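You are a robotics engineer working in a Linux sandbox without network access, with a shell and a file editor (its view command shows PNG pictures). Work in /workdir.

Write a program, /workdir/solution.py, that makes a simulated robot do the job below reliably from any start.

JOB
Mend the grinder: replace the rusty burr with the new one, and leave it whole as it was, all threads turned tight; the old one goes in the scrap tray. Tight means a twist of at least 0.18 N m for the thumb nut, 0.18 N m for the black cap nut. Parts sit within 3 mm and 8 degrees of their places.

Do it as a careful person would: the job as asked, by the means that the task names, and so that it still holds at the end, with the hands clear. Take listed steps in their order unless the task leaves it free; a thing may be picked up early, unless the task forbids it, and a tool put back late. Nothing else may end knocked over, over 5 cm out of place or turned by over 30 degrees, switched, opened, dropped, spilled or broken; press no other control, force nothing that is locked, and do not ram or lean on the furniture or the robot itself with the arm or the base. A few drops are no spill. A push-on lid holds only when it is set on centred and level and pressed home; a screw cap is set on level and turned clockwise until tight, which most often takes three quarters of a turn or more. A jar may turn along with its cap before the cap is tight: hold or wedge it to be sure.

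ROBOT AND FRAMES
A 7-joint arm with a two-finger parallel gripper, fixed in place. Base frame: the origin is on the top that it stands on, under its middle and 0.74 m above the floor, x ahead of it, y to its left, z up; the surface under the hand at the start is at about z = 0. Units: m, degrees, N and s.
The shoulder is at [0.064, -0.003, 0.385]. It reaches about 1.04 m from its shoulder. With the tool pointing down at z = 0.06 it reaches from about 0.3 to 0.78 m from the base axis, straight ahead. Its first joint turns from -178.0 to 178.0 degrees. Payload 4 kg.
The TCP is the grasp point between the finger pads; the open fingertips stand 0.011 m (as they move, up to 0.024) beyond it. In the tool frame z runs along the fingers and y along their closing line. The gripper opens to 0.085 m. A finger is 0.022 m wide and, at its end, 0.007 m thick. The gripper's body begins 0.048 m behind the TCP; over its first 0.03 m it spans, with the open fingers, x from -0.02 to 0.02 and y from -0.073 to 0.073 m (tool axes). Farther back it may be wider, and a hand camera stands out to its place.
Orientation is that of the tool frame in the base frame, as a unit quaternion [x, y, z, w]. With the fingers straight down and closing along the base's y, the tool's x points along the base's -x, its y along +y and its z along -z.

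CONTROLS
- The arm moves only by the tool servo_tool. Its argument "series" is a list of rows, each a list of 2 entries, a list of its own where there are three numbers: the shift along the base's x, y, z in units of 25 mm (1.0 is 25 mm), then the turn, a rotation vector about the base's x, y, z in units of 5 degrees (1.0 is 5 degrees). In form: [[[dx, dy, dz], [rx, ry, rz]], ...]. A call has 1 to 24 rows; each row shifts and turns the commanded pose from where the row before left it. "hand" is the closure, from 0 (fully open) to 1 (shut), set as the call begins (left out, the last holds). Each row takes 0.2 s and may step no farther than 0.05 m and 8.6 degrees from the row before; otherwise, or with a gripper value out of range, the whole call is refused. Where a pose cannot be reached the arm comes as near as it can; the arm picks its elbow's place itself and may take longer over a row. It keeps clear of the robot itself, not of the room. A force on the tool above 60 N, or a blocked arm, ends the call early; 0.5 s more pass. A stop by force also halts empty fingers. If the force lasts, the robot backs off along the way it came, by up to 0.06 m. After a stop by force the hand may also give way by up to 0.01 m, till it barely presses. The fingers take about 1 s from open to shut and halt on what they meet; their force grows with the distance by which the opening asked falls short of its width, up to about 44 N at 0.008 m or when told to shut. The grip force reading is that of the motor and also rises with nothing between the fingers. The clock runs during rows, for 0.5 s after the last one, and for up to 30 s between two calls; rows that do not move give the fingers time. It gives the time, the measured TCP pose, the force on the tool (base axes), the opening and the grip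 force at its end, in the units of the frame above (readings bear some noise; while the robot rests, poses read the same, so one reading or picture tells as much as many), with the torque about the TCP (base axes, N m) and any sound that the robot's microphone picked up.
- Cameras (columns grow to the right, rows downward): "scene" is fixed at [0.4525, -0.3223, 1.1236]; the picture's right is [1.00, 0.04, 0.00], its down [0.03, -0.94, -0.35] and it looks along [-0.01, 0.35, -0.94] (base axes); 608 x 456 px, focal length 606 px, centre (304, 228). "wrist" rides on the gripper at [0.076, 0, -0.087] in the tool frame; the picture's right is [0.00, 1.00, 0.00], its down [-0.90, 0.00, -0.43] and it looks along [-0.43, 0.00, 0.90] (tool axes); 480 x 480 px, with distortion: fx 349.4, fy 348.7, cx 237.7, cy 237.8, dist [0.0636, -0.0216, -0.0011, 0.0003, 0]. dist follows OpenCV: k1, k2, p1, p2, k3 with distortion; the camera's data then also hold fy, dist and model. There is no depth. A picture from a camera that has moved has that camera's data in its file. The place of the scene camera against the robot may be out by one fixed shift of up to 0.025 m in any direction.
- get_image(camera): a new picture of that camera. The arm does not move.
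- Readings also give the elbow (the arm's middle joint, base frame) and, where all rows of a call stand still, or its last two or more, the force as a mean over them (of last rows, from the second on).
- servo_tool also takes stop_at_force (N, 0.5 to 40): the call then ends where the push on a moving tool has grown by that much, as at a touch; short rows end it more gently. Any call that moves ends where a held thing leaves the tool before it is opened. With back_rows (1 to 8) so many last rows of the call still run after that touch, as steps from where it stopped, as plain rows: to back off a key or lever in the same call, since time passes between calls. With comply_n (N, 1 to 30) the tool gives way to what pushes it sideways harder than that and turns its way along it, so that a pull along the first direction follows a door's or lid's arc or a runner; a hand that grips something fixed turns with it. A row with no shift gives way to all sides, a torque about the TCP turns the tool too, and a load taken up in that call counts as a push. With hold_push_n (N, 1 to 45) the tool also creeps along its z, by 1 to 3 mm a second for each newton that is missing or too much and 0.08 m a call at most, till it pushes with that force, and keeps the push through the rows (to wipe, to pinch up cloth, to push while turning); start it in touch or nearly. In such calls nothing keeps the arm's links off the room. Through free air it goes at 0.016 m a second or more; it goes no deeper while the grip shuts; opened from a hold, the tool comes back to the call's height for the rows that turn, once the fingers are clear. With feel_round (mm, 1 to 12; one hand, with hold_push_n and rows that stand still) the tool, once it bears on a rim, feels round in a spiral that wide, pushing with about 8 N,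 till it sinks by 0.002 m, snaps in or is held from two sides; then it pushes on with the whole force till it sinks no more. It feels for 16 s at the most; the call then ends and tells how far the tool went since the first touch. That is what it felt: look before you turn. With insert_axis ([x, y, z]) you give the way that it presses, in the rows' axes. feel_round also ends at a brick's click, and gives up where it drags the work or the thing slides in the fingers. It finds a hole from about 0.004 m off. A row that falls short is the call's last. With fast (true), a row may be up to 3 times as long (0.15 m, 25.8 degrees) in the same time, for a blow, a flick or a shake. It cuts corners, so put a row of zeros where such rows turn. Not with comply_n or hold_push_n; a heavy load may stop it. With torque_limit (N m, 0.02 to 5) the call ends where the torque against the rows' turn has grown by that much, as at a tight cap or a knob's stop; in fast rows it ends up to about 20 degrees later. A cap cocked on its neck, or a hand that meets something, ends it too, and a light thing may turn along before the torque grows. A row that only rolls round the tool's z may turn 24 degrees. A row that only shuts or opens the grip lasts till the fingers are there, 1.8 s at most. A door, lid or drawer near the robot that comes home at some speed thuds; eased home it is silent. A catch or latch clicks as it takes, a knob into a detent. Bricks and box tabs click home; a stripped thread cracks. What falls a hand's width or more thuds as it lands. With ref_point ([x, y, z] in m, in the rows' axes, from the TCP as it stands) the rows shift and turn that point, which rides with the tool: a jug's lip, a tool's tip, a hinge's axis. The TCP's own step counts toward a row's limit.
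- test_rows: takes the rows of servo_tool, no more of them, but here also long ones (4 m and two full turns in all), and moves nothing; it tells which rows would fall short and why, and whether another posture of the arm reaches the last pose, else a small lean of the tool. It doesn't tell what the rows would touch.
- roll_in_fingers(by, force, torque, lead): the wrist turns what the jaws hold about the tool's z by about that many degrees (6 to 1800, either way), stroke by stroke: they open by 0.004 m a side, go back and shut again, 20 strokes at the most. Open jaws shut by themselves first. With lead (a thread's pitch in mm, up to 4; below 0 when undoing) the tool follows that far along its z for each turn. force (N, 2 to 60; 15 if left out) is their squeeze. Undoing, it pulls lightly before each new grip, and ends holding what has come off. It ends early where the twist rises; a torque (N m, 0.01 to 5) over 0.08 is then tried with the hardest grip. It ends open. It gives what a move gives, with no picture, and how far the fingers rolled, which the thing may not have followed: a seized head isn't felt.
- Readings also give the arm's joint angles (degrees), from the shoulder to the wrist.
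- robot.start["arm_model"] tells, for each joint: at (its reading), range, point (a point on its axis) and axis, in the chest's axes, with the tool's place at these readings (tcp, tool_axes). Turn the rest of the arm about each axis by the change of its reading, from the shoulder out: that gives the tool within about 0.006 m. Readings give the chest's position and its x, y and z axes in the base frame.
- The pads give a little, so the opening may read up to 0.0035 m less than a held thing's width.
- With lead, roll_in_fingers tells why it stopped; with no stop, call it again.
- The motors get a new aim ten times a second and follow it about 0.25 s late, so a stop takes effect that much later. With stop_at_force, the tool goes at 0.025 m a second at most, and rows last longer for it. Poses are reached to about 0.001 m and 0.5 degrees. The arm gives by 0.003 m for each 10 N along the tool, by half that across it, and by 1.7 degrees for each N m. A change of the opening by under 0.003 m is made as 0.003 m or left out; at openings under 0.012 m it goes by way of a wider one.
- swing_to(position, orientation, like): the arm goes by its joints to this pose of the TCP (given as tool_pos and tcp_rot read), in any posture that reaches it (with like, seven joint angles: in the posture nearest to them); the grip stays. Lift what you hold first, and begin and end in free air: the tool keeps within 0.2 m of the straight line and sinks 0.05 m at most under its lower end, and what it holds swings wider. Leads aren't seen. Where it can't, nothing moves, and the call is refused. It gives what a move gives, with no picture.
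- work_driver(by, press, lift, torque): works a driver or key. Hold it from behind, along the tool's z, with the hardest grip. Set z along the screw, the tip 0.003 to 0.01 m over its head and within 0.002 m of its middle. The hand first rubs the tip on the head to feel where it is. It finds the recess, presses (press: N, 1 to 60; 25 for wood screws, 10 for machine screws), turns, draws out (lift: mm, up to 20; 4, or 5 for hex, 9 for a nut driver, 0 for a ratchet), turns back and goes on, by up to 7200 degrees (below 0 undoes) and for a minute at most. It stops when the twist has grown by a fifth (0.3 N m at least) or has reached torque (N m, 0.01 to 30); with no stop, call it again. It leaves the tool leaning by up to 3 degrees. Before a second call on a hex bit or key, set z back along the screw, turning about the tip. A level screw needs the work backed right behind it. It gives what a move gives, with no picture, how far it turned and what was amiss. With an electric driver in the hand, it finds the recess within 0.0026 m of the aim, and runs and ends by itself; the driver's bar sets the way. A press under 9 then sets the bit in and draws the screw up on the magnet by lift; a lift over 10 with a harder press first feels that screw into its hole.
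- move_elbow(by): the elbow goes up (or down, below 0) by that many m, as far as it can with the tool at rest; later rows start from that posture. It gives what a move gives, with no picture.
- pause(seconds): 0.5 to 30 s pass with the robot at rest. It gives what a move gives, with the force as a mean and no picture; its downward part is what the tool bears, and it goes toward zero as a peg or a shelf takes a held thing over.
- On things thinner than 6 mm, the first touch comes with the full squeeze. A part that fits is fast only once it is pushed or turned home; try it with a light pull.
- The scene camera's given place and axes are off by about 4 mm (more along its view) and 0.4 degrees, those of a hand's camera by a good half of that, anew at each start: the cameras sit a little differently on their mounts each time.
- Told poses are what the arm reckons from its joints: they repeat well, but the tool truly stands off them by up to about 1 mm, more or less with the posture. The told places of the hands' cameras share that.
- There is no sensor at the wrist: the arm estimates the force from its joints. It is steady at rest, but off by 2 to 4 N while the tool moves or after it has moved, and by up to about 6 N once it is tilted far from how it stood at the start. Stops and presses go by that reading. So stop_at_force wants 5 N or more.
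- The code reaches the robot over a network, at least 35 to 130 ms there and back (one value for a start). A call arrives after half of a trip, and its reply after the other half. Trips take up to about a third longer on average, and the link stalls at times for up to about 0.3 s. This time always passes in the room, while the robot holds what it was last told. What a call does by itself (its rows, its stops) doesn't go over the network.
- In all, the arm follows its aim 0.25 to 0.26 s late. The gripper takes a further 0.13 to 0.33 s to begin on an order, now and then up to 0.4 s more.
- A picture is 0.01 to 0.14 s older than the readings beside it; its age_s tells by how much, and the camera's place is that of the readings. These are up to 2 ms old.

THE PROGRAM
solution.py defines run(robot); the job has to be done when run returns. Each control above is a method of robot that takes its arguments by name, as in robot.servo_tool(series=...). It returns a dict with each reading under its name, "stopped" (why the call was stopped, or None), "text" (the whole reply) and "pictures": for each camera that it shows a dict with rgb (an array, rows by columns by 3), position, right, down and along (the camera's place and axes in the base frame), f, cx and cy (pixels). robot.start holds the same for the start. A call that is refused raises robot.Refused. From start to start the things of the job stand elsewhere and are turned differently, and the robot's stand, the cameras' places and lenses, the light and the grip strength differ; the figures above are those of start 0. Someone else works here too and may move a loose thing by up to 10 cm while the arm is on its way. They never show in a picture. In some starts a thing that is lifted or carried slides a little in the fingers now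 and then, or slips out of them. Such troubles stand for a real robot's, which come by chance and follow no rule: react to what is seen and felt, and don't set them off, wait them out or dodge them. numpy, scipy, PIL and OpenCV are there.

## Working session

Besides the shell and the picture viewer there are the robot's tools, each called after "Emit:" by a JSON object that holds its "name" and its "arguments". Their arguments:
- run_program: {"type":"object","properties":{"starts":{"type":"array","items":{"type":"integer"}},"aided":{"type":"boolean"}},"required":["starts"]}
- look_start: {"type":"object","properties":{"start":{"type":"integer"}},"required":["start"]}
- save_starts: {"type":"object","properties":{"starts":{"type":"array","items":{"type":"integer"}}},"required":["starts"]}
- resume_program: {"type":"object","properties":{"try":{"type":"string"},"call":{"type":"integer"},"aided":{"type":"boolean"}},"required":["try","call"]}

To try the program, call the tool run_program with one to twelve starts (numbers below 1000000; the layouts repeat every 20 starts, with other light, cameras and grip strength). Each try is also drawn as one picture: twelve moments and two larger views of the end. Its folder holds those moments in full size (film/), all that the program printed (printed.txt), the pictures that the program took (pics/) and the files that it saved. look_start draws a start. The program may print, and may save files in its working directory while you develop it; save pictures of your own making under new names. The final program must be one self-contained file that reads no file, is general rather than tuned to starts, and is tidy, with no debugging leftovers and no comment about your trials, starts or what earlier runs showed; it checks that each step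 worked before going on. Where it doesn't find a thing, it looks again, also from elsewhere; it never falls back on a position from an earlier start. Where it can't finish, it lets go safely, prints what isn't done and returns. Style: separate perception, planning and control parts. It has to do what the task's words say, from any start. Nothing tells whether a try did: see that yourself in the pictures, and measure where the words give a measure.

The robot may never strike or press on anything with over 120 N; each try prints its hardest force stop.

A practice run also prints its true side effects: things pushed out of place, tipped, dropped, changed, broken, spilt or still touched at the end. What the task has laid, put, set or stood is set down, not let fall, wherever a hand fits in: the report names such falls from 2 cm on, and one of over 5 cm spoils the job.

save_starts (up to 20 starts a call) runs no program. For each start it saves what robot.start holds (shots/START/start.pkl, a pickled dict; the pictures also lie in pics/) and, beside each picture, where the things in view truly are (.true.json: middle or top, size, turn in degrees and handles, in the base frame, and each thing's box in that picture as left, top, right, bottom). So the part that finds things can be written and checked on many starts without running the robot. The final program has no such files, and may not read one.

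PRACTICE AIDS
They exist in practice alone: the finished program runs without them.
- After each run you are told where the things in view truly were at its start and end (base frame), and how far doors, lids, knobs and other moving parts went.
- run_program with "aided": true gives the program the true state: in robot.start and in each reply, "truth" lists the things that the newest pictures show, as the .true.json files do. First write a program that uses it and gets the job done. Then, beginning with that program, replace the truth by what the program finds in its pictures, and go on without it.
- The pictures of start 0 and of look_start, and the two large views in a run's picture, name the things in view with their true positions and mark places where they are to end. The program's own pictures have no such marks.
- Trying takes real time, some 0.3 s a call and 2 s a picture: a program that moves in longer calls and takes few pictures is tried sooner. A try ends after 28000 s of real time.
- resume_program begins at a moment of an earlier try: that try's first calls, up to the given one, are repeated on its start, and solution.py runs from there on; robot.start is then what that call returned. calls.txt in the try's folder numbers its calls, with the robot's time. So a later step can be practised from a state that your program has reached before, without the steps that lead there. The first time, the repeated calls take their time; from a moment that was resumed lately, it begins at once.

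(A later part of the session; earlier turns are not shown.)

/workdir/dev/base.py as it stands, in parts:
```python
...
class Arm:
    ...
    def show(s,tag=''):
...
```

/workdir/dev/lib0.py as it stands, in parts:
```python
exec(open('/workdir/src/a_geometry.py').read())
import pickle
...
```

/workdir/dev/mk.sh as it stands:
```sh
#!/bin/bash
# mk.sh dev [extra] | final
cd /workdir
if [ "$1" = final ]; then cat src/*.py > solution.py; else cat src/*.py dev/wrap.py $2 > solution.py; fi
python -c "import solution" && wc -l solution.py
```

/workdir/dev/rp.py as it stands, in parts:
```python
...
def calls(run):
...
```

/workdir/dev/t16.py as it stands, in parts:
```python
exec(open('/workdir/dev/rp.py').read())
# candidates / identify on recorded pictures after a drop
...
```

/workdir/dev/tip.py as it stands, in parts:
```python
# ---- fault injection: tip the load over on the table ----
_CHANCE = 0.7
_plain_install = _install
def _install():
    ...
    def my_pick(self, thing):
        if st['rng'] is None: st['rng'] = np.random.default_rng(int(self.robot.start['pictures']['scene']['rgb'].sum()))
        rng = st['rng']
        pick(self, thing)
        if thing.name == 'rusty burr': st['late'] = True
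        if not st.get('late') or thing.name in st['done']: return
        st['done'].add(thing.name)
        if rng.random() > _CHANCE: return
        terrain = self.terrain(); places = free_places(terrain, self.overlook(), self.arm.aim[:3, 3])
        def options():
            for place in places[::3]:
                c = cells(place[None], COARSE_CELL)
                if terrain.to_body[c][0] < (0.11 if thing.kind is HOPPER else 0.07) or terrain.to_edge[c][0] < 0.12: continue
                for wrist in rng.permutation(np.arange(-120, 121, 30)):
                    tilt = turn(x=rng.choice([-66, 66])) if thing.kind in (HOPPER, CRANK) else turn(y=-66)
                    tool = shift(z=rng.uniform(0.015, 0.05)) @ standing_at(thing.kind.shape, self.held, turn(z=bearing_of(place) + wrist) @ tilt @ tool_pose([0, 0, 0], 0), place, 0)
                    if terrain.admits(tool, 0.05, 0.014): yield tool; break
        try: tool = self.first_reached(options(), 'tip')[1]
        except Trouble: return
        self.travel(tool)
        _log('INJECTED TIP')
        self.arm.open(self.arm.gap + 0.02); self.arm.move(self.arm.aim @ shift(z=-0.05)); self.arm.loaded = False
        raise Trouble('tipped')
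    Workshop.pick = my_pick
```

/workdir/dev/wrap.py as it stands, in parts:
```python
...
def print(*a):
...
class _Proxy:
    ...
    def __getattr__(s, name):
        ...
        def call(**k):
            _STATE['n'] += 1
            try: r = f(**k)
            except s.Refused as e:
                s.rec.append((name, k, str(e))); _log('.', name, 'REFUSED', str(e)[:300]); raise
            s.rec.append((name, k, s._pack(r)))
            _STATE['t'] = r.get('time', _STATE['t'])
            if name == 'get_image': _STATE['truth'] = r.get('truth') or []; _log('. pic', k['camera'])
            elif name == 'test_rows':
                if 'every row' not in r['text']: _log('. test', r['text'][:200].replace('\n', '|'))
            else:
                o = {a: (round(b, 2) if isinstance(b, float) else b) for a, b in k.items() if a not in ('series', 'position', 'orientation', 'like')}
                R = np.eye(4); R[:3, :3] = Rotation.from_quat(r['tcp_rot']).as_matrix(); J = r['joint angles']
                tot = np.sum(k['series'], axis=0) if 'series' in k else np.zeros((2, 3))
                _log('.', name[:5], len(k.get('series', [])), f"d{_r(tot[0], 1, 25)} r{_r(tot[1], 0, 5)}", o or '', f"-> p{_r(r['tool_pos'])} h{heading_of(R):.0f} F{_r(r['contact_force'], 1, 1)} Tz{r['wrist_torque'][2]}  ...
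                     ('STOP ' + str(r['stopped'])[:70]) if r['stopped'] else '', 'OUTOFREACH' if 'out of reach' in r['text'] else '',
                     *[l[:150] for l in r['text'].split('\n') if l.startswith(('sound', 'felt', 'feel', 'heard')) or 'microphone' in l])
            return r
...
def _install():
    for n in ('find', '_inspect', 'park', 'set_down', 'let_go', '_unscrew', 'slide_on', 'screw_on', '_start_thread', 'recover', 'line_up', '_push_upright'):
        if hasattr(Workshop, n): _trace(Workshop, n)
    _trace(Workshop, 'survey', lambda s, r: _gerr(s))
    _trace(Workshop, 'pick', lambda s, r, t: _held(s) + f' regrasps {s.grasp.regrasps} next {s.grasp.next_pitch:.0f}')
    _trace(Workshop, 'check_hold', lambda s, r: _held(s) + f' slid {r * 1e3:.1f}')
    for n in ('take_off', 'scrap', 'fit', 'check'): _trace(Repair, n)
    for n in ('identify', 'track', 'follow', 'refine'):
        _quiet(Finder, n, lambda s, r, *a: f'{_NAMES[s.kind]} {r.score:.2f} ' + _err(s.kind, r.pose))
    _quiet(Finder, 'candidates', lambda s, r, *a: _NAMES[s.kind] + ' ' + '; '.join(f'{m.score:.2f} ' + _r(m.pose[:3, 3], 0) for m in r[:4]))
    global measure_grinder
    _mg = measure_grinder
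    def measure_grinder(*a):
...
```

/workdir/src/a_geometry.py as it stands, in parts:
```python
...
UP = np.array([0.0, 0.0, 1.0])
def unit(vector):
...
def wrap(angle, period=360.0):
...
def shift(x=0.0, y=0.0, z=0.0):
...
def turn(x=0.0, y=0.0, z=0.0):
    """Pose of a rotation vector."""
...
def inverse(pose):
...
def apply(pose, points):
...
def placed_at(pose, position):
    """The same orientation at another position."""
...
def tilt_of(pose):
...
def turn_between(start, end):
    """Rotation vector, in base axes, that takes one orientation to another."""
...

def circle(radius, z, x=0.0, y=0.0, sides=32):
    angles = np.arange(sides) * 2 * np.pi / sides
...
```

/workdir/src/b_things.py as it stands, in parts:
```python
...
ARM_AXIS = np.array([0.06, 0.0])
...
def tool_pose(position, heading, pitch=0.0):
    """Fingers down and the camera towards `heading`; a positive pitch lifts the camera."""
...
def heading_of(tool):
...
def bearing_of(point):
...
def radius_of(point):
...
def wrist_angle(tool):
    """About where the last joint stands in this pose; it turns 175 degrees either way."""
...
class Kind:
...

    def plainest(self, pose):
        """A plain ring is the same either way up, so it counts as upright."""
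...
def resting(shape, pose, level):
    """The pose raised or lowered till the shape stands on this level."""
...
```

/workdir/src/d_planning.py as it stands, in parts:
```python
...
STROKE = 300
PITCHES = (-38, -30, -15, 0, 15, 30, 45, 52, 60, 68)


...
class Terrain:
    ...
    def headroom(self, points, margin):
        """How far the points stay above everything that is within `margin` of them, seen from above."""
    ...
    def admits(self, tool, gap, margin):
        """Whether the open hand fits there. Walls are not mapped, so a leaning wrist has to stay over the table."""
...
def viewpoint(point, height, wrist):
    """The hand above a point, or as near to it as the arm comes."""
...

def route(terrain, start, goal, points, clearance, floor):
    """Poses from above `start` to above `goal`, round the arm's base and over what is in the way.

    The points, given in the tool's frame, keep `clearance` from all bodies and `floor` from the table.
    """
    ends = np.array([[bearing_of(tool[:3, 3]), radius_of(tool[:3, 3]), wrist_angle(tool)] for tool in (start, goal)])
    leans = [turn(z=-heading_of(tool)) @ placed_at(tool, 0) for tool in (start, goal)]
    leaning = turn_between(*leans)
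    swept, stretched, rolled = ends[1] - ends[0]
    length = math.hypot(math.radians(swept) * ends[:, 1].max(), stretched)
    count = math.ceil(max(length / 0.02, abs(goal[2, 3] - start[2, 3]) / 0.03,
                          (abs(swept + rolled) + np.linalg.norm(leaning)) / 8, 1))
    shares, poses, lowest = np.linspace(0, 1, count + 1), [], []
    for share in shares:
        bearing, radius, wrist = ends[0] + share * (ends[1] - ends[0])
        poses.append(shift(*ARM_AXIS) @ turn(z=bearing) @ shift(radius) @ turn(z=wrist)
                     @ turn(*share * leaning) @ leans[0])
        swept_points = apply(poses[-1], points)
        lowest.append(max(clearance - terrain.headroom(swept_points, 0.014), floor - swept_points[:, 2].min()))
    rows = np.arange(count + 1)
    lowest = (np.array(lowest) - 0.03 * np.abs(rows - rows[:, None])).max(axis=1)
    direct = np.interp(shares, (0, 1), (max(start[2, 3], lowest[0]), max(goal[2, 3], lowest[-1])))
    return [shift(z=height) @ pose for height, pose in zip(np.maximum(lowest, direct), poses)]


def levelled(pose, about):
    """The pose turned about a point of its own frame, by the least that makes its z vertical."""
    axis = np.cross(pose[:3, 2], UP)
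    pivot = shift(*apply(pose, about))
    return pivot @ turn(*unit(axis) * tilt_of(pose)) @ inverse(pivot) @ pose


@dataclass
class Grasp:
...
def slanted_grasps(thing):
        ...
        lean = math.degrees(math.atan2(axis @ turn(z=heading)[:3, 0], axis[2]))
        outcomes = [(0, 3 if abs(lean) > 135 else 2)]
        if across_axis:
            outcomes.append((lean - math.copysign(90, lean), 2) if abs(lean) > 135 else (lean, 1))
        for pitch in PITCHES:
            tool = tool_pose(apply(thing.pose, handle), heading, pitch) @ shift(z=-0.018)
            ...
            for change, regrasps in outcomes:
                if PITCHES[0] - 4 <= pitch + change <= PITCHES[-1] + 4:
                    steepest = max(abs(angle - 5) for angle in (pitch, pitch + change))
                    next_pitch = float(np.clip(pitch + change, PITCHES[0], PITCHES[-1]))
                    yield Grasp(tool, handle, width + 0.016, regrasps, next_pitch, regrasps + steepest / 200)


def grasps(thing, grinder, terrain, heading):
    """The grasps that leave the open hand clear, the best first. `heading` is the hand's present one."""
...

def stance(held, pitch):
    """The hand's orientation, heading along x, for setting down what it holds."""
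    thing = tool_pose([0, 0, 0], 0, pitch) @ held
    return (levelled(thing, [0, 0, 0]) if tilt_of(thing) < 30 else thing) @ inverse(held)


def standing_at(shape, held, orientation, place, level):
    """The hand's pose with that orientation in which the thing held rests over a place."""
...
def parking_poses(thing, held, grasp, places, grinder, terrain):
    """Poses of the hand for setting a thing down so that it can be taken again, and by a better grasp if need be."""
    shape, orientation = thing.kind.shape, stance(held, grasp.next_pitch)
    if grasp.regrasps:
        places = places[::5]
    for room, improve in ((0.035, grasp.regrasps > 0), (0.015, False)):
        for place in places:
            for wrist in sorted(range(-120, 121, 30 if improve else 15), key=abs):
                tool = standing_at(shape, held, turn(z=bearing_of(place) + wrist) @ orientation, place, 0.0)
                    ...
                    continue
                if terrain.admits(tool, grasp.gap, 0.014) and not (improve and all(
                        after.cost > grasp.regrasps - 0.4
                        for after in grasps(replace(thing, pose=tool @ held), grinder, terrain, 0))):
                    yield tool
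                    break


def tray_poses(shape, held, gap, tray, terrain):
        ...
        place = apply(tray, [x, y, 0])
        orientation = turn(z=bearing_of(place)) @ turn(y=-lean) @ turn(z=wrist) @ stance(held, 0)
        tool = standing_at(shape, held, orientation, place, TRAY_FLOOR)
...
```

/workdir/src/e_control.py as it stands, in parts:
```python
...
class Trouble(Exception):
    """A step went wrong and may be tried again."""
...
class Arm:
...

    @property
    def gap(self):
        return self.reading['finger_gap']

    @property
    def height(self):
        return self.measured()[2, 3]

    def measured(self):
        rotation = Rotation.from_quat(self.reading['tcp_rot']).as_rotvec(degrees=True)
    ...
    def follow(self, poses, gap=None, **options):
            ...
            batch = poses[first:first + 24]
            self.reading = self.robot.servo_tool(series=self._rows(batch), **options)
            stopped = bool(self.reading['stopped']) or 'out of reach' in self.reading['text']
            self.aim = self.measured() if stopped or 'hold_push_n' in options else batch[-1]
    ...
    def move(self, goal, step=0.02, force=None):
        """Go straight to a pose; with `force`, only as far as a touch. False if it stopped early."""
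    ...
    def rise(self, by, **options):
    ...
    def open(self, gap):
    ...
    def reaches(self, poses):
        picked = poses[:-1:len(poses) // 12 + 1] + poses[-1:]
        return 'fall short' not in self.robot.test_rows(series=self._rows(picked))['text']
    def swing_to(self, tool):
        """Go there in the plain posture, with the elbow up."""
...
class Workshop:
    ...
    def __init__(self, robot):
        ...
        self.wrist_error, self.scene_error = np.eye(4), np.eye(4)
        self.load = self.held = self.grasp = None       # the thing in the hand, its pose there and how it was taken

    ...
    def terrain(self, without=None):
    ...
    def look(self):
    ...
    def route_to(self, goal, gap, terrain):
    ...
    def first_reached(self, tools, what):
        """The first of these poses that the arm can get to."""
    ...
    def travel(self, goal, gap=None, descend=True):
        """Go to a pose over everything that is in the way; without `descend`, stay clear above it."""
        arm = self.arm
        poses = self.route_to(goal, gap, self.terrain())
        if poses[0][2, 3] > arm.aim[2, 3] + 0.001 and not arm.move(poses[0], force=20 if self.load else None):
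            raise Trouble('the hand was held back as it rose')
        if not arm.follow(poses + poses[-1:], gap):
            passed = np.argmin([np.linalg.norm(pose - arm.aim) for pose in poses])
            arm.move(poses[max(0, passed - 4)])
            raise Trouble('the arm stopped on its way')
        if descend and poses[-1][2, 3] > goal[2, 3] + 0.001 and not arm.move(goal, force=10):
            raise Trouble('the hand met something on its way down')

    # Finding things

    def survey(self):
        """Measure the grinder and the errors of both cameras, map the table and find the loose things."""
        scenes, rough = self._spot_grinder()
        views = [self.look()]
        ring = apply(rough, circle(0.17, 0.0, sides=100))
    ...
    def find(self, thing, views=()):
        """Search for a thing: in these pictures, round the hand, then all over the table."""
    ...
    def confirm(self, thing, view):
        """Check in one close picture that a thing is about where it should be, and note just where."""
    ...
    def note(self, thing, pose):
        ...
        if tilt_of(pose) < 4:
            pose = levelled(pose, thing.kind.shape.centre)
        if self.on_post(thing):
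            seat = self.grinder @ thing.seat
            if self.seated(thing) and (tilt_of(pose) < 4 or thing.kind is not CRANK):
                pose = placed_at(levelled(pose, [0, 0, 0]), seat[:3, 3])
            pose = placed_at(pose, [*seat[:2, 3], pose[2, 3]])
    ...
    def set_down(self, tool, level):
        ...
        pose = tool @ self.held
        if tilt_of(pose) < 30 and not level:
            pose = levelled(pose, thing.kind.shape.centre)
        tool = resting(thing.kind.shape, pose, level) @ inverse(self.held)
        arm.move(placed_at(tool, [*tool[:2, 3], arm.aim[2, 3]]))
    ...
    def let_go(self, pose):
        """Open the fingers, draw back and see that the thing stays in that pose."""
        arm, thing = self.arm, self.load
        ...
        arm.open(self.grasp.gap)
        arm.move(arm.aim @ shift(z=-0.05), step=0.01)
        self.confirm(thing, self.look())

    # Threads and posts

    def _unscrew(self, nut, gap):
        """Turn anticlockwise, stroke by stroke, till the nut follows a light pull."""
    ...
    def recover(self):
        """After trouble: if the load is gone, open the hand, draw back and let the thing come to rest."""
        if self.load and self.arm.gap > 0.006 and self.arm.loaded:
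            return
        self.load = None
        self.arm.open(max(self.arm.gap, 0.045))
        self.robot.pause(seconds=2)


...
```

```bash
cd /workdir; cat > dev/show.sh <<'E'
#!/bin/bash
# show.sh run from to
awk -v a=$2 -v b=$3 '$1>=a && $1<=b' /workdir/runs/$1/log.txt | grep -v "\. pic" | sed 's/  */ /g; s/\.0\([],]\)/\1/g; s/stop_at_force/saf/; s/ (0.0s)//; s/stopped in //' | sed "${F:-s/ F\[[^]]*\] Tz[^ ]*//}" | cut -d' ' -f2,4- | cut -c1-${W:-150}
E
chmod +x dev/show.sh; for r in 1 5 8 13 16; do echo == $r; grep -m2 "OUTOFREACH\|blocked" runs/015_start$r/log.txt | sed 's/  */ /g' | cut -c1-260; done; python - <<'E'
exec(open('/workdir/dev/rp.py').read())
for r in (1,5,13,16):
    rec=calls(f'015_start{r}')
    for i,c in enumerate(rec):
        if isinstance(c[2],dict) and c[0]=='servo_tool' and ('out of reach' in c[2]['text'] or 'blocked' in c[2]['text']): print(r,i,c[2]['joint angles'],c[2]['text'][:330].replace('\n','|')); break
E
```

```text
== 1
 364 791.5 . servo 16 d[0.6,0.1,0.3] r[0.0,0.0,-110.0] -> p[81.0,440.4,103.0] h51 F[-1.7,-0.7,0.1] Tz0.07 g45.1 J37,-175 OUTOFREACH
 368 798.4 . servo 7 d[0.0,0.0,147.6] r[0.0,0.0,0.0] -> p[81.4,439.7,181.5] h79 F[-0.7,-0.3,0.4] Tz0.02 g45.1 J41,-156 OUTOFREACH
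== 5
 217 547.0 . servo 16 d[-0.0,-0.2,0.0] r[-0.0,0.0,-110.0] -> p[381.0,-604.2,121.8] h-81 F[-1.2,-1.6,0.0] Tz0.01 g44.9 J86,-175 OUTOFREACH
 225 559.7 . servo 16 d[0.5,0.1,0.5] r[0.0,-0.0,-110.0] -> p[381.3,-603.6,122.0] h-82 F[-0.9,-1.0,0.7] Tz0.01 g44.9 J88,-175 OUTOFREACH
== 8
 313 698.0 . servo 23 d[-25.7,50.7,-39.4] r[-1.0,-44.0,-116.0] {'hand': 0.51} -> p[430.1,40.7,80.4] h-7 F[0.8,-0.3,-1.3] Tz0.26 g42.0 J-86,66 OUTOFREACH
 318 705.8 . servo 16 d[-17.9,33.1,-26.3] r[-11.0,-30.0,-77.0] {'hand': 0.51} -> p[431.1,39.7,80.2] h-7 F[-0.8,-0.2,-3.1] Tz0.11 g41.6 J-86,66 OUTOFREACH
== 13
 255 565.8 . servo 11 d[0.0,0.0,154.6] r[20.0,63.0,0.0] -> p[406.4,116.5,120.6] h-18 F[-2.4,1.5,1.7] Tz0.24 g44.8 J-51,-11 OUTOFREACH
 259 571.7 . servo 11 d[0.0,0.0,154.6] r[20.0,63.0,0.0] -> p[405.7,117.1,121.4] h-18 F[-1.9,2.4,1.6] Tz0.09 g44.8 J-51,-11 OUTOFREACH
== 16
 298 685.2 . servo 16 d[-0.3,-0.2,0.7] r[0.0,-0.0,-110.0] -> p[51.7,493.6,240.0] h85 F[-0.9,1.7,-1.1] Tz-0.13 g46.4 J18,-175 OUTOFREACH
 306 697.5 . servo 16 d[-1.0,-0.3,0.3] r[-0.0,-0.0,-110.0] -> p[51.3,493.2,239.9] h85 F[1.4,2.9,0.5] Tz-0.04 g46.4 J18,-175 OUTOFREACH
1 364 [111.3, 48.4, 36.7, 108.8, 134.0, -38.5, -174.6] time: 791.5|tool_pos: [0.081, 0.4404, 0.103]|tcp_rot: [0.901, 0.434, 0.0, -0.001]|contact_force: [-1.7, -0.7, 0.1]|wrist_torque: [0.13, -0.44, 0.07]|finger_gap: 0.0451|grasp_force: 0.0|joint angles: [111.3, 48.4, 36.7, 108.8, 134.0, -38.5, -174.6]|elbow: [-0.0489, 0.2982, 0.661]|out of reach, approached as far as the arm can: ro
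5 217 [-42.7, 83.5, 86.0, 43.4, 97.5, -92.4, -175.4] time: 547.0|tool_pos: [0.381, -0.6042, 0.1218]|tcp_rot: [0.758, -0.653, -0.003, -0.002]|contact_force: [-1.2, -1.6, 0.0]|wrist_torque: [0.3, -0.19, 0.01]|finger_gap: 0.0449|grasp_force: 0.0|joint angles: [-42.7, 83.5, 86.0, 43.4, 97.5, -92.4, -175.4]|elbow: [0.36, -0.2929, 0.4261]|out of reach, approached as far as the arm can: 
13 255 [23.1, 84.0, -51.1, 145.0, -69.9, -117.5, -10.9] time: 565.8|tool_pos: [0.4064, 0.1165, 0.1206]|tcp_rot: [0.877, -0.135, 0.455, 0.072]|contact_force: [-2.4, 1.5, 1.7]|wrist_torque: [-0.11, 0.36, 0.24]|finger_gap: 0.0448|grasp_force: 0.0|joint angles: [23.1, 84.0, -51.1, 145.0, -69.9, -117.5, -10.9]|elbow: [0.4469, 0.1569, 0.4341]|out of reach, approached as far as the arm can:
16 298 [102.4, 35.0, 18.2, 91.4, 167.4, -55.8, -175.4] time: 685.2|tool_pos: [0.0517, 0.4936, 0.24]|tcp_rot: [0.739, 0.674, -0.001, 0.0]|contact_force: [-0.9, 1.7, -1.1]|wrist_torque: [-0.18, -0.17, -0.13]|finger_gap: 0.0464|grasp_force: 0.1|joint angles: [102.4, 35.0, 18.2, 91.4, 167.4, -55.8, -175.4]|elbow: [0.014, 0.2381, 0.7281]|out of reach, approached as far as the arm can: ro
```

```bash
cd /workdir; python - <<'E'
exec(open('/workdir/dev/rp.py').read())
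rec=calls('013_start0'); m=rec[0][2]['arm_model']; print(m if len(str(m))<1500 else str(m)[:1500])
def posture(tool):
    wrist=apply(tool,[0,0,-0.31]); out,up=radius_of(wrist),wrist[2]-0.385; st=math.hypot(out,up)
    slope=math.degrees(math.atan2(up,out)-math.acos(np.clip((0.314**2+st**2-0.421**2)/(2*0.314*st),-1,1)))
    fore=turn(z=bearing_of(wrist))@turn(y=90-slope)
    return Rotation.from_matrix((inverse(fore)@tool)[:3,:3]).as_euler('ZYZ',degrees=True)
import warnings; warnings.simplefilter('ignore')
for run in [f'013_start{s}' for s in (0,1,2,3,4,5,6,7,8,9,10,15)]+[f'014_start{s}' for s in (11,12,16,17,18)]+['015_start10','015_start13']:
    rec=calls(run); R=[c[2] for c in rec if isinstance(c[2],dict) and 'joint angles' in c[2]]
    J=np.array([r['joint angles'] for r in R])
    k=np.abs(J[:,4]).argmax(); r=R[k]; tool=shift(*r['tool_pos'])@turn(*Rotation.from_quat(r['tcp_rot']).as_rotvec(degrees=True))
    print(run,'min',J.min(0)[1:].round(),'max',J.max(0)[1:].round(),'|',J[k].round(),posture(tool).round(),round(radius_of(tool[:3,3]),2),round(180-tilt_of(tool)))
E
```

```text
{'at': [55.06, 17.2, -3.17, 94.55, 1.01, 68.28, 121.52], 'range': [[-175.0, 175.0], [-126.0, 126.0], [-175.0, 175.0], [2.0, 145.0], [-175.0, 175.0], [-117.0, 117.0], [-175.0, 175.0]], 'point': [[0.06, 0.0, -0.1283], [0.0644, -0.0031, 0.0], [0.1053, 0.0443, 0.201], [0.1355, 0.0986, 0.4021], [0.2313, 0.267, 0.3251], [0.2827, 0.351, 0.2859], [0.2825, 0.3511, 0.1184]], 'axis': [[0.0, 0.0, 1.0], [-0.8198, 0.5727, 0.0], [-0.1693, -0.2424, -0.9553], [-0.8487, 0.5286, 0.0163], [-0.486, -0.7918, 0.3701], [-0.8523, 0.5231, 0.0], [0.0, 0.0001, 1.0]], 'slides': [False, False, False, False, False, False, False], 'tcp': [0.2825, 0.351, -0.0237], 'tool_axes': [[-1.0, 0.0004, 0.0001], [0.0004, 1.0, -0.0001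], [0.0, -0.0001, -1.0]]}
013_start0 min [  15.  -72.   16.  -59.   10. -117.] max [ 84.  74. 128.  74.  83. 122.] | [-12.  57. -60. 125.  74.  49.  80.] [-0. 17. 31.] 0.34 0
013_start1 min [  10.  -69.   52.  -60.    8. -138.] max [ 74.  72. 129.  71.  87. 130.] | [  2.  67. -67. 103.  71.  64.  93.] [-0. 31. 30.] 0.46 0
013_start2 min [  19.  -69.   51.  -63.   12. -128.] max [ 76.  74. 123.  69.  93. 132.] | [  1.  69. -67.  94.  69.  67.  99.] [-0. 37. 30.] 0.5 0
013_start3 min [  22.  -68.   37.  -60.   13. -131.] max [ 79.  70. 121.  61.  97. 133.] | [  8.  68. -68.  69.  61.  79. 115.] [ 0. 59. 30.] 0.6 0
013_start4 min [  16.  -73.   18.  -59.   10. -149.] max [ 84.  76. 128.  78.  82. 108.] | [-16.  66. -72. 124.  78.  62.  77.] [ 1. 17. 28.] 0.34 1
013_start5 min [  16.  -77.   21.  -60.    8. -129.] max [ 83.  74. 129.  70.  85. 119.] | [-122.   63.  -64.  111.   70.   57.   90.] [ 1. 26. 28.] 0.42 1
013_start6 min [  13.  -71.   32.  -61.    8. -162.] max [ 78.  74. 133.  76.  84. 117.] | [-32.  68. -71. 113.  76.  65.  85.] [-1. 25. 30.] 0.41 1
013_start7 min [  17.  -70.   40.  -65.   11. -138.] max [ 79.  78. 123.  74.  89. 130.] | [  1.  69. -70. 103.  74.  67.  91.] [-0. 31. 31.] 0.46 1
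013_start8 min [  23.  -75.   51.  -60.   -6. -128.] max [ 73.  70. 140.  73.  87. 141.] | [-50.  69. -70. 105.  73.  66.  91.] [-1. 30. 31.] 0.45 0
013_start9 min [  23.  -87.   49.  -60.    0. -129.] max [ 74.  72. 134.  73.  94. 144.] | [  2.  69. -70. 102.  73.  67.  92.] [-1. 32. 31.] 0.46 0
013_start10 min [  15.  -76.   30.  -65.    1. -114.] max [ 78.  76. 130.  74.  82. 147.] | [-13.  58. -62. 124.  74.  52.  80.] [ 0. 18. 30.] 0.34 0
013_start15 min [  25.  -75.   54.  -61.  -10. -148.] max [ 73.  70. 143.  72.  90. 122.] | [-104.   69.  -69.  104.   72.   66.   92.] [-1. 31. 31.] 0.45 0
014_start11 min [  14.  -72.   39.  -82.  -55. -135.] max [ 94.  74. 120.  66.  98. 139.] | [107.  70.   6. 120. -82. -55. -13.] [-98.  60.  12.] 0.44 59
014_start12 min [   7. -102.   21.  -59.   19. -133.] max [ 71.  67. 124.  71. 106. 119.] | [  2.  70. -79.  29.  71. 103. -17.] [  -0.   92. -180.] 0.67 0
014_start16 min [ -50.  -65.   29.  -61.   12. -129.] max [ 75.  75. 131.  60. 101. 136.] | [  64.   67.   72.   71.  -61.   81. -114.] [ -1.  60. -29.] 0.6 1
014_start17 min [  15.  -69.   32.  -60.    2. -118.] max [ 78.  74. 129.  70.  82. 140.] | [-30.  61. -63. 113.  70.  56.  89.] [ 0. 25. 29.] 0.41 0
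014_start18 min [   7.  -67.   29.  -62.   20. -136.] max [ 75.  72. 121.  65.  96. 142.] | [  9.  68. -63.  88.  65.  66. 105.] [ 0. 42. 29.] 0.53 0
015_start10 min [  15.  -73.    2.  -73.  -62. -127.] max [106.  90. 128.  76. 109. 160.] | [-14.  60. -66. 125.  76.  55.  78.] [-1. 17. 31.] 0.34 0
015_start13 min [   0. -103.   68. -145. -118. -127.] max [ 97.  74. 145.  81.  89. 175.] | [  -4.   38.  -53.  101. -145.  -59.   79.] [  -0.   50. -111.] 0.43 0
```

```bash
cd /workdir; for r in 1 16; do n=$(grep -m1 "not where" runs/015_start$r/log.txt | awk '{print $1}'); dev/show.sh 015_start$r $((n-4)) $((n+9)) | grep "~\|PRINT"; done; for r in 1 5 8 10 13 16; do echo == $r; grep -E "INJECTED|identify|_PUSH|regrasps [123]|slipped" runs/015_start$r/log.txt | sed 's/  */ /g; s/\.0\([],]\)/\1/g' | tail -n +3 | cut -d' ' -f2,4- | cut -c1-120 | head -22; done
```

```text
236 ~ track bmill scrap 0.64 at [235,403,15] yaw 72 tilt 0.1 ERR [2.1,-0.5,-0] dyaw 0.2 truetilt None
239 ~ track new burr 0.00 at [404,412,18] yaw -21 tilt 0.0 ERR [-50.9,-50.2,-0] dyaw 17.6 truetilt 0
239 PRINT Trouble while trying to fit the new burr: it is not where it was expected.
243 ~ candidates new burr 0.25 [477,460,22]; 0.23 [459,457,22]; 0.20 [508,327,107]; 0.19 [88,76,22] (1.0s)
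247 ~ identify new burr 0.47 at [468,469,18] yaw 50 tilt 0.0 ERR [0.9,-0.5,-0] dyaw -0.7 truetilt 0 (1.6s)
216 ~ track bmill scrap 0.58 at [200,339,15] yaw -0 tilt 0.2 ERR [-0.5,-0.9,0] dyaw -0.2 truetilt None
219 ~ track new burr 0.10 at [342,371,18] yaw 9 tilt 0.0 ERR [8.2,34.8,-0] dyaw -12.0 truetilt 0
219 PRINT Trouble while trying to fit the new burr: it is not where it was expected.
223 ~ candidates new burr 0.26 [323,336,22]; 0.15 [311,485,22]; 0.14 [456,390,22]; 0.13 [96,43,22] (0.8s)
227 ~ identify new burr 0.45 at [333,336,18] yaw 20 tilt 0.0 ERR [-0.9,-0.5,0.1] dyaw -0.5 truetilt 0 (1.3s)
== 1
204 INJECTED TIP
214 ~ identify rusty burr 0.70 at [330,163,18] yaw -5 tilt 0.0 ERR [1.1,-1.2,0] dyaw -0.4 truetilt 0 (1.1s)
247 ~ identify new burr 0.47 at [468,469,18] yaw 50 tilt 0.0 ERR [0.9,-0.5,-0] dyaw -0.7 truetilt 0 (1.6s)
260 INJECTED TIP
270 ~ identify new burr 0.44 at [439,428,18] yaw 37 tilt 0.0 ERR [1,-0.4,-0] dyaw 0.8 truetilt 0 (1.4s)
305 INJECTED TIP
316 ~ identify grinder hopper 0.58 at [41,400,30] yaw -0 tilt 0.2 ERR [1.9,0,-0.2] dyaw -0.1 truetilt 0 (1.4s)
355 INJECTED TIP
== 5
207 INJECTED TIP
== 8
254 INJECTED TIP
264 ~ identify grinder hopper 0.57 at [502,161,30] yaw 170 tilt 0.1 ERR [0.9,1,0.1] dyaw 0.1 truetilt 0 (0.8s)
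301 INJECTED TIP
311 ~ identify thumb nut 0.43 at [446,13,13] yaw 121 tilt 90.0 ERR [1.1,0.9,0.3] dyaw 0.0 truetilt 90 (0.6s)
331 = held [-12.2,0,25.2] crook 60.1 regrasps 1 next 60
337 PRINT Trouble while trying to fit the right thumb nut: it slipped out of the fingers.
345 ~ identify thumb nut 0.42 at [420,15,11] yaw -3 tilt 180.0 ERR [1.8,0.6,-0.1] dyaw 0.0 truetilt 180 (0.7s)
354 = held [-4.7,0,11] crook 142.0 regrasps 2 next 52
376 = held [-13.8,0.1,26.8] crook 59.7 regrasps 1 next 60
== 10
270 PRINT Trouble while trying to fit the right thumb nut: it slipped out of the fingers.
278 ~ identify thumb nut 0.56 at [643,94,13] yaw 3 tilt 90.0 ERR [-0.3,1,0.3] dyaw 0.0 truetilt 90 (0.6s)
286 = held [-15.3,-0.2,17.5] crook 90.1 regrasps 2 next 0
305 = held [-12.4,0,28.4] crook 51.9 regrasps 1 next 52
375 INJECTED TIP
386 ~ identify thumb nut 0.55 at [651,117,13] yaw 96 tilt 90.0 ERR [-0.3,0,0.3] dyaw 0.0 truetilt 90 (0.6s)
394 = held [-11.6,0,26.8] crook 52.0 regrasps 1 next 52
463 INJECTED TIP
473 ~ identify black collar 0.64 at [723,261,7] yaw 3 tilt 0.0 ERR [-0.3,0.4,0.2] dyaw 0.0 truetilt 0 (0.6s)
524 INJECTED TIP
535 ~ identify black cap nut 0.66 at [568,16,11] yaw -5 tilt 0.0 ERR [-0.4,0.6,0.1] dyaw 0.0 truetilt 0 (0.5s)
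== 13
205 INJECTED TIP
215 ~ identify rusty burr 0.62 at [525,150,18] yaw -26 tilt 0.0 ERR [0.8,-0.7,0] dyaw 0.3 truetilt 0 (1.2s)
250 INJECTED TIP
== 16
227 ~ identify new burr 0.45 at [333,336,18] yaw 20 tilt 0.0 ERR [-0.9,-0.5,0.1] dyaw -0.5 truetilt 0 (1.3s)
239 INJECTED TIP
249 ~ identify new burr 0.09 at [436,296,17] yaw -109 tilt 106.0 ERR [107.9,-105.8,-1.2] dyaw -30.5 truetilt 0 (1.8s)
253 ~ identify new burr 0.47 at [327,401,18] yaw 102 tilt 0.0 ERR [-0.6,-0.9,0] dyaw -0.3 truetilt 0 (1.4s)
289 INJECTED TIP
```

```bash
cd /workdir; F='s/ Tz[^ ]*//' W=170 dev/show.sh 015_start8 329 337; python - <<'E'
def sub(f,a,b,n=1):
    s=open(f'src/{f}.py').read(); assert s.count(a)==1,(f,a,s.count(a))
    open(f'src/{f}.py','w').write(s.replace(a,b))
s=open('src/d_planning.py').read()
a=s.index('def route('); b=s.index('def levelled')
s=s[:a]+'''def route(terrain, start, goal, points, clearance, floor):
    """Poses from above `start` to above `goal`, round the arm's base and over what is in the way.

    The hand travels upright and leans only at the two ends. The points, given in the tool's
    frame, keep `clearance` from all bodies and `floor` from the table.
    """
    ends = np.array([[bearing_of(tool[:3, 3]), radius_of(tool[:3, 3]), wrist_angle(tool),
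                      *turn_between(turn(x=180), turn(z=-heading_of(tool)) @ tool)] for tool in (start, goal)])
    stations = [ends[0], *(ends * [1, 1, 1, 0, 0, 0] if np.abs(ends[:, 3:]).max() > 20 else []), ends[1]]
    samples = [ends[0]]
    for here, there in zip(stations, stations[1:]):
        swept, stretched, rolled, *leaning = there - here
        length = math.hypot(math.radians(swept) * ends[:, 1].max(), stretched)
        count = max(length / 0.02, (abs(swept + rolled) + np.linalg.norm(leaning)) / 8,
                    abs(goal[2, 3] - start[2, 3]) / 0.03 / (len(stations) - 1), 1)
        samples += list(np.linspace(here, there, math.ceil(count) + 1)[1:])
    poses, lowest = [], []
    for bearing, radius, wrist, *lean in samples:
        poses.append(shift(*ARM_AXIS) @ turn(z=bearing) @ shift(radius) @ turn(z=wrist) @ turn(*lean) @ turn(x=180))
        swept_points = apply(poses[-1], points)
        lowest.append(max(clearance - terrain.headroom(swept_points, 0.014), floor - swept_points[:, 2].min()))
    rows = np.arange(len(poses))
    lowest = (np.array(lowest) - 0.03 * np.abs(rows - rows[:, None])).max(axis=1)
    direct = np.linspace(max(start[2, 3], lowest[0]), max(goal[2, 3], lowest[-1]), len(poses))
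    return [shift(z=height) @ pose for height, pose in zip(np.maximum(lowest, direct), poses)]


'''+s[b:]
open('src/d_planning.py','w').write(s)
sub('d_planning',"PITCHES = (-38, -30, -15, 0, 15, 30, 45, 52, 60, 68)\n","PITCHES = (-38, -27, -15, 0, 15, 32, 43, 55)\nSELF_RIGHTING = 20  # a part that is set down at this tilt drops on to its foot\n")
sub('d_planning','''        outcomes = [(0, 3 if abs(lean) > 135 else 2)]
        if across_axis:
            outcomes.append((lean - math.copysign(90, lean), 2) if abs(lean) > 135 else (lean, 1))
''','''        stands = 2 if abs(axis[2] + 1) < 0.3 else 1
        outcomes = [(0, stands + 1)]
        if across_axis:
            outcomes.append((math.copysign(np.clip(abs(lean) - SELF_RIGHTING, 0, 70), lean), stands))
''')
sub('d_planning',"""                if PITCHES[0] - 4 <= pitch + change <= PITCHES[-1] + 4:
                    steepest = max(abs(angle - 5) for angle in (pitch, pitch + change))
                    next_pitch = float(np.clip(pitch + change, PITCHES[0], PITCHES[-1]))
                    yield Grasp(tool, handle, width + 0.016, regrasps, next_pitch, regrasps + steepest / 200)
""","""                if PITCHES[0] - 1 <= pitch + change <= PITCHES[-1] + 1:
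                    steepest = max(abs(pitch), abs(pitch + change))
                    yield Grasp(tool, handle, width + 0.016, regrasps, pitch + change, regrasps + steepest / 200)
""")
sub('d_planning','''def stance(held, pitch):
    """The hand's orientation, heading along x, for setting down what it holds."""
    thing = tool_pose([0, 0, 0], 0, pitch) @ held
    return (levelled(thing, [0, 0, 0]) if tilt_of(thing) < 30 else thing) @ inverse(held)


''','')
sub('d_planning',"shape, orientation = thing.kind.shape, stance(held, grasp.next_pitch)","shape, orientation = thing.kind.shape, tool_pose([0, 0, 0], 0, grasp.next_pitch)")
sub('d_planning',"orientation = turn(z=bearing_of(place)) @ turn(y=-lean) @ turn(z=wrist) @ stance(held, 0)","orientation = turn(z=bearing_of(place)) @ turn(y=-lean) @ tool_pose([0, 0, 0], wrist)")
sub('d_planning',"""                if terrain.admits(tool, grasp.gap, 0.014) and not (improve and all(
                        after.cost > grasp.regrasps - 0.4
                        for after in grasps(replace(thing, pose=tool @ held), grinder, terrain, 0))):
                    yield tool
                    break
""","""                if terrain.admits(tool, grasp.gap, 0.014) and (not improve or improves(tool @ held)):
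                    yield tool
                    break
""")
sub('d_planning',"""    if grasp.regrasps:
        places = places[::5]
    for room, improve in ((0.035, grasp.regrasps > 0), (0.015, False)):
        for place in places:
""","""
    def improves(pose):
        after = grasps(replace(thing, pose=thing.kind.settled(pose)), grinder, terrain, 0)
        return after and after[0].regrasps < grasp.regrasps

    for room, improve in ((0.035, grasp.regrasps > 0), (0.015, False)):
        for place in places[:600:6] if improve else places:
""")
sub('b_things','''    def plainest(self, pose):''','''    def settled(self, pose):
        """About how it comes to lie on the table when it is let go in this pose."""
        tilt = min(np.abs(self.rolls), key=lambda roll: abs(roll - tilt_of(pose)))
        return resting(self.shape, tilted(pose, self.shape.centre, tilt), 0.0)

    def plainest(self, pose):''')
sub('d_planning','''def levelled(pose, about):
    """The pose turned about a point of its own frame, by the least that makes its z vertical."""
    axis = np.cross(pose[:3, 2], UP)
    pivot = shift(*apply(pose, about))
    return pivot @ turn(*unit(axis) * tilt_of(pose)) @ inverse(pivot) @ pose


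''','')
sub('a_geometry','''def circle(''','''def tilted(pose, about, tilt):
    """The pose turned about a point of its own frame, by the least that gives it this tilt."""
    axis = np.cross(pose[:3, 2], UP)
    pivot = shift(*apply(pose, about))
    return pivot @ turn(*unit(axis) * (tilt_of(pose) - tilt)) @ inverse(pivot) @ pose


def circle(''')
sub('e_control',"pose = levelled(pose, thing.kind.shape.centre)\n        if self.on_post","pose = tilted(pose, thing.kind.shape.centre, 0)\n        if self.on_post")
sub('e_control',"placed_at(levelled(pose, [0, 0, 0]), seat[:3, 3])","placed_at(tilted(pose, [0, 0, 0], 0), seat[:3, 3])")
sub('e_control',"""        if tilt_of(pose) < 30 and not level:
            pose = levelled(pose, thing.kind.shape.centre)
""","""        if not self.grasp.regrasps and not level:
            pose = tilted(pose, thing.kind.shape.centre, 0)
""")
sub('e_control',"""        arm.move(arm.aim @ shift(z=-0.05), step=0.01)
        self.confirm(thing, self.look())
""","""        arm.move(arm.aim @ shift(z=-0.05), step=0.01)
        if self.grasp.regrasps:
            self.find(thing)
        else:
            self.confirm(thing, self.look())
""")
sub('e_control','''"""Open the fingers, draw back and see that the thing stays in that pose."""''','''"""Open the fingers, draw back and see that the thing stays in that pose, or how it has settled."""''')
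sub('e_control','''    def measured(self):''','''    @property
    def flipped(self):
        """Whether a steep lean has left the wrist bent the other way."""
        twist, bend = self.reading['joint angles'][4:6]
        return abs(twist) > 100 or bend < -20

    def measured(self):''')
sub('e_control',"picked = poses[:-1:len(poses) // 12 + 1] + poses[-1:]","picked = poses[:-1:len(poses) // 22 + 1] + poses[-1:]")
sub('e_control',"""        terrain = self.terrain()
        for number, tool in enumerate(itertools.islice(tools, 30)):
            if self.arm.reaches(self.route_to(tool, None, terrain) + [tool]):
                return number, tool
""","""        terrain = self.terrain()
        for number, tool in enumerate(itertools.islice(tools, 30)):
            failed = any(np.linalg.norm(tool - other) < 0.2 for other in self.failed_leans)
            if not failed and self.arm.reaches(self.route_to(tool, None, terrain) + [tool]):
                return number, tool
""")
sub('e_control',"""        arm = self.arm
        poses = self.route_to(goal, gap, self.terrain())
""","""        arm = self.arm
        if arm.flipped and tilt_of(arm.aim) > 170:
            self._unwind()
        poses = self.route_to(goal, gap, self.terrain())
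""")
sub('e_control',"""            passed = np.argmin(""","""            self.failed_leans += [goal] if tilt_of(goal) < 160 else []
            passed = np.argmin(""")
sub('e_control',"""            raise Trouble('the hand met something on its way down')
""","""            raise Trouble('the hand met something on its way down')

    def _unwind(self):
        \"\"\"Swing back to the plain posture, high above everything.\"\"\"
        arm = self.arm
        arm.rise(max(0.0, 0.33 - arm.height), force=20)
        arm.swing_to(viewpoint(arm.aim[:3, 3], 0.38, 0))
""")
sub('e_control',"""        self.load = self.held = self.grasp = None ""","""        self.failed_leans = []
        self.load = self.held = self.grasp = None """)
sub('e_control',"""        if self.load and self.arm.gap > 0.006 and self.arm.loaded:
            return
        self.load = None
        self.arm.open(max(self.arm.gap, 0.045))
        self.robot.pause(seconds=2)
""","""        if not (self.load and self.arm.gap > 0.006 and self.arm.loaded):
            self.load = None
            self.arm.open(max(self.arm.gap, 0.045))
            self.robot.pause(seconds=2)
        if self.arm.flipped:
            self._unwind()
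""")
sub('e_control','''"""After trouble: if the load is gone, open the hand, draw back and let the thing come to rest."""''','''"""After trouble: if the load is gone, open the hand and let the thing come to rest."""''')
w=open('dev/wrap.py').read()
w=w.replace("'_push_upright')","'_push_upright', '_unwind')").replace("J{J[2]:.0f},{J[6]:.0f}","J{J[2]:.0f},{J[4]:.0f},{J[5]:.0f},{J[6]:.0f}")
open('dev/wrap.py','w').write(w)
t=open('dev/tip.py').read()
t=t.replace("rng.choice([-66, 66])","rng.choice([-85, 85])").replace("turn(y=-66)","turn(y=-rng.choice([90, 100, 110]))").replace("tool = shift(z=rng.uniform(0.015, 0.05)) @","tool = shift(z=rng.uniform(0.05, 0.07)) @")
t=t.replace("""        try: tool = self.first_reached(options(), 'tip')[1]
        except Trouble: return
        self.travel(tool)
""","""        arm = self.arm
        for tool in itertools.islice(options(), 12):
            if arm.height < 0.28: arm.rise(0.3 - arm.height)
            if not arm.swing_to(shift(z=0.2) @ tool): continue
            if arm.reaches([tool]) and arm.move(tool, force=10): break
        else: return self._unwind()
""").replace("self.arm.loaded = False\n","self.arm.loaded = False; self._unwind()\n").replace("_CHANCE = 0.7","_CHANCE = 0.8")
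open('dev/tip.py','w').write(t)
E
grep -n "levelled\|stance" src/*.py; dev/mk.sh dev dev/tip.py; sed -n '/^def slanted_grasps/,/^def grasps/p' src/d_planning.py
```

```text
329 . servo 4 d[10.2,-17.2,-34.6] r[0,0,0] {'saf': 8} -> p[437.3,24.6,29.1] h120 F[2.6,0.9,-2.2] g41.6 J34,84 
330 ~ track thumb nut 0.59 at [444,15,13] yaw 121 tilt 90.0 ERR [-0.8,2.8,0.3] dyaw 0.0 truetilt 90
331 . servo 1 d[0,0,0] r[0,0,0] {'hand': 1.0} -> p[437.4,24.7,29.3] h120 F[2.6,0.9,-2] g24.8 J34,84 
331 = held [-12.2,0,25.2] crook 60.1 regrasps 1 next 60
331 PARK
333 . test would fall short: row 9, 10, 11, 12 (row 9: joint 4 at its end (1 is at the shoulder); short by 0.002 m and 16.0 degrees; another posture of the arm reaches th
334 . test would fall short: row 9, 10, 11 (row 9: joint 4 at its end (1 is at the shoulder); short by 0.013 m and 17.0 degrees; another posture of the arm reaches the la
335 . test would fall short: row 9, 10, 11 (row 9: joint 4 at its end (1 is at the shoulder); short by 0.014 m and 17.0 degrees; another posture of the arm reaches the la
336 SET_DOWN
337 . servo 3 d[0,0,40] r[0,0,0] {'saf': 20} -> p[437,24.9,69.2] h120 F[0.3,-0.9,-3.9] g0.0 J36,85 STOP row 3: the held thing left the tool; the commanded pose is 
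337 PRINT Trouble while trying to fit the right thumb nut: it slipped out of the fingers.
337 RECOVER
src/d_planning.py:54:        self.to_edge = ndimage.distance_transform_edt(top) * COARSE_CELL
src/d_planning.py:55:        self.to_body = ndimage.distance_transform_edt(cv2.resize(heights, top.shape) <= 0) * COARSE_CELL
src/d_planning.py:56:        unseen = np.minimum(ndimage.distance_transform_edt(~top) * COARSE_CELL * UNSEEN_SLOPE, UNSEEN_HEIGHT)
1785 solution.py
def slanted_grasps(thing):
    """Grasps with the fingertips from which a pitch of the hand stands the thing up, or helps towards that."""
    kind, axis = thing.kind, thing.pose[:3, 2]
    foot = apply(thing.pose, kind.shape.corners)[:, 2].min()
    if abs(axis[2]) > 0.9:
        ways = [(heading, kind.handle, kind.width, True) for heading in range(0, 360, 15)]
    else:
        towards = math.degrees(math.atan2(axis[1], axis[0]))
        middle, length = (*kind.handle[:2], kind.shape.centre[2]), 2 * kind.shape.centre[2]
        ways = [(towards + side, kind.handle, kind.width, True) for side in (0, 180)]
        ways += [(towards + side, middle, length, False) for side in (-90, 90)]
    for heading, handle, width, across_axis in ways:
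        lean = math.degrees(math.atan2(axis @ turn(z=heading)[:3, 0], axis[2]))
        stands = 2 if abs(axis[2] + 1) < 0.3 else 1
        outcomes = [(0, stands + 1)]
        if across_axis:
            outcomes.append((math.copysign(np.clip(abs(lean) - SELF_RIGHTING, 0, 70), lean), stands))
        for pitch in PITCHES:
            tool = tool_pose(apply(thing.pose, handle), heading, pitch) @ shift(z=-0.018)
            tool = shift(z=max(0.0, foot + 0.002 - apply(tool, fingers(width).corners)[:, 2].min())) @ tool
            for change, regrasps in outcomes:
                if PITCHES[0] - 1 <= pitch + change <= PITCHES[-1] + 1:
                    steepest = max(abs(pitch), abs(pitch + change))
                    yield Grasp(tool, handle, width + 0.016, regrasps, pitch + change, regrasps + steepest / 200)


def grasps(thing, grinder, terrain, heading):
```

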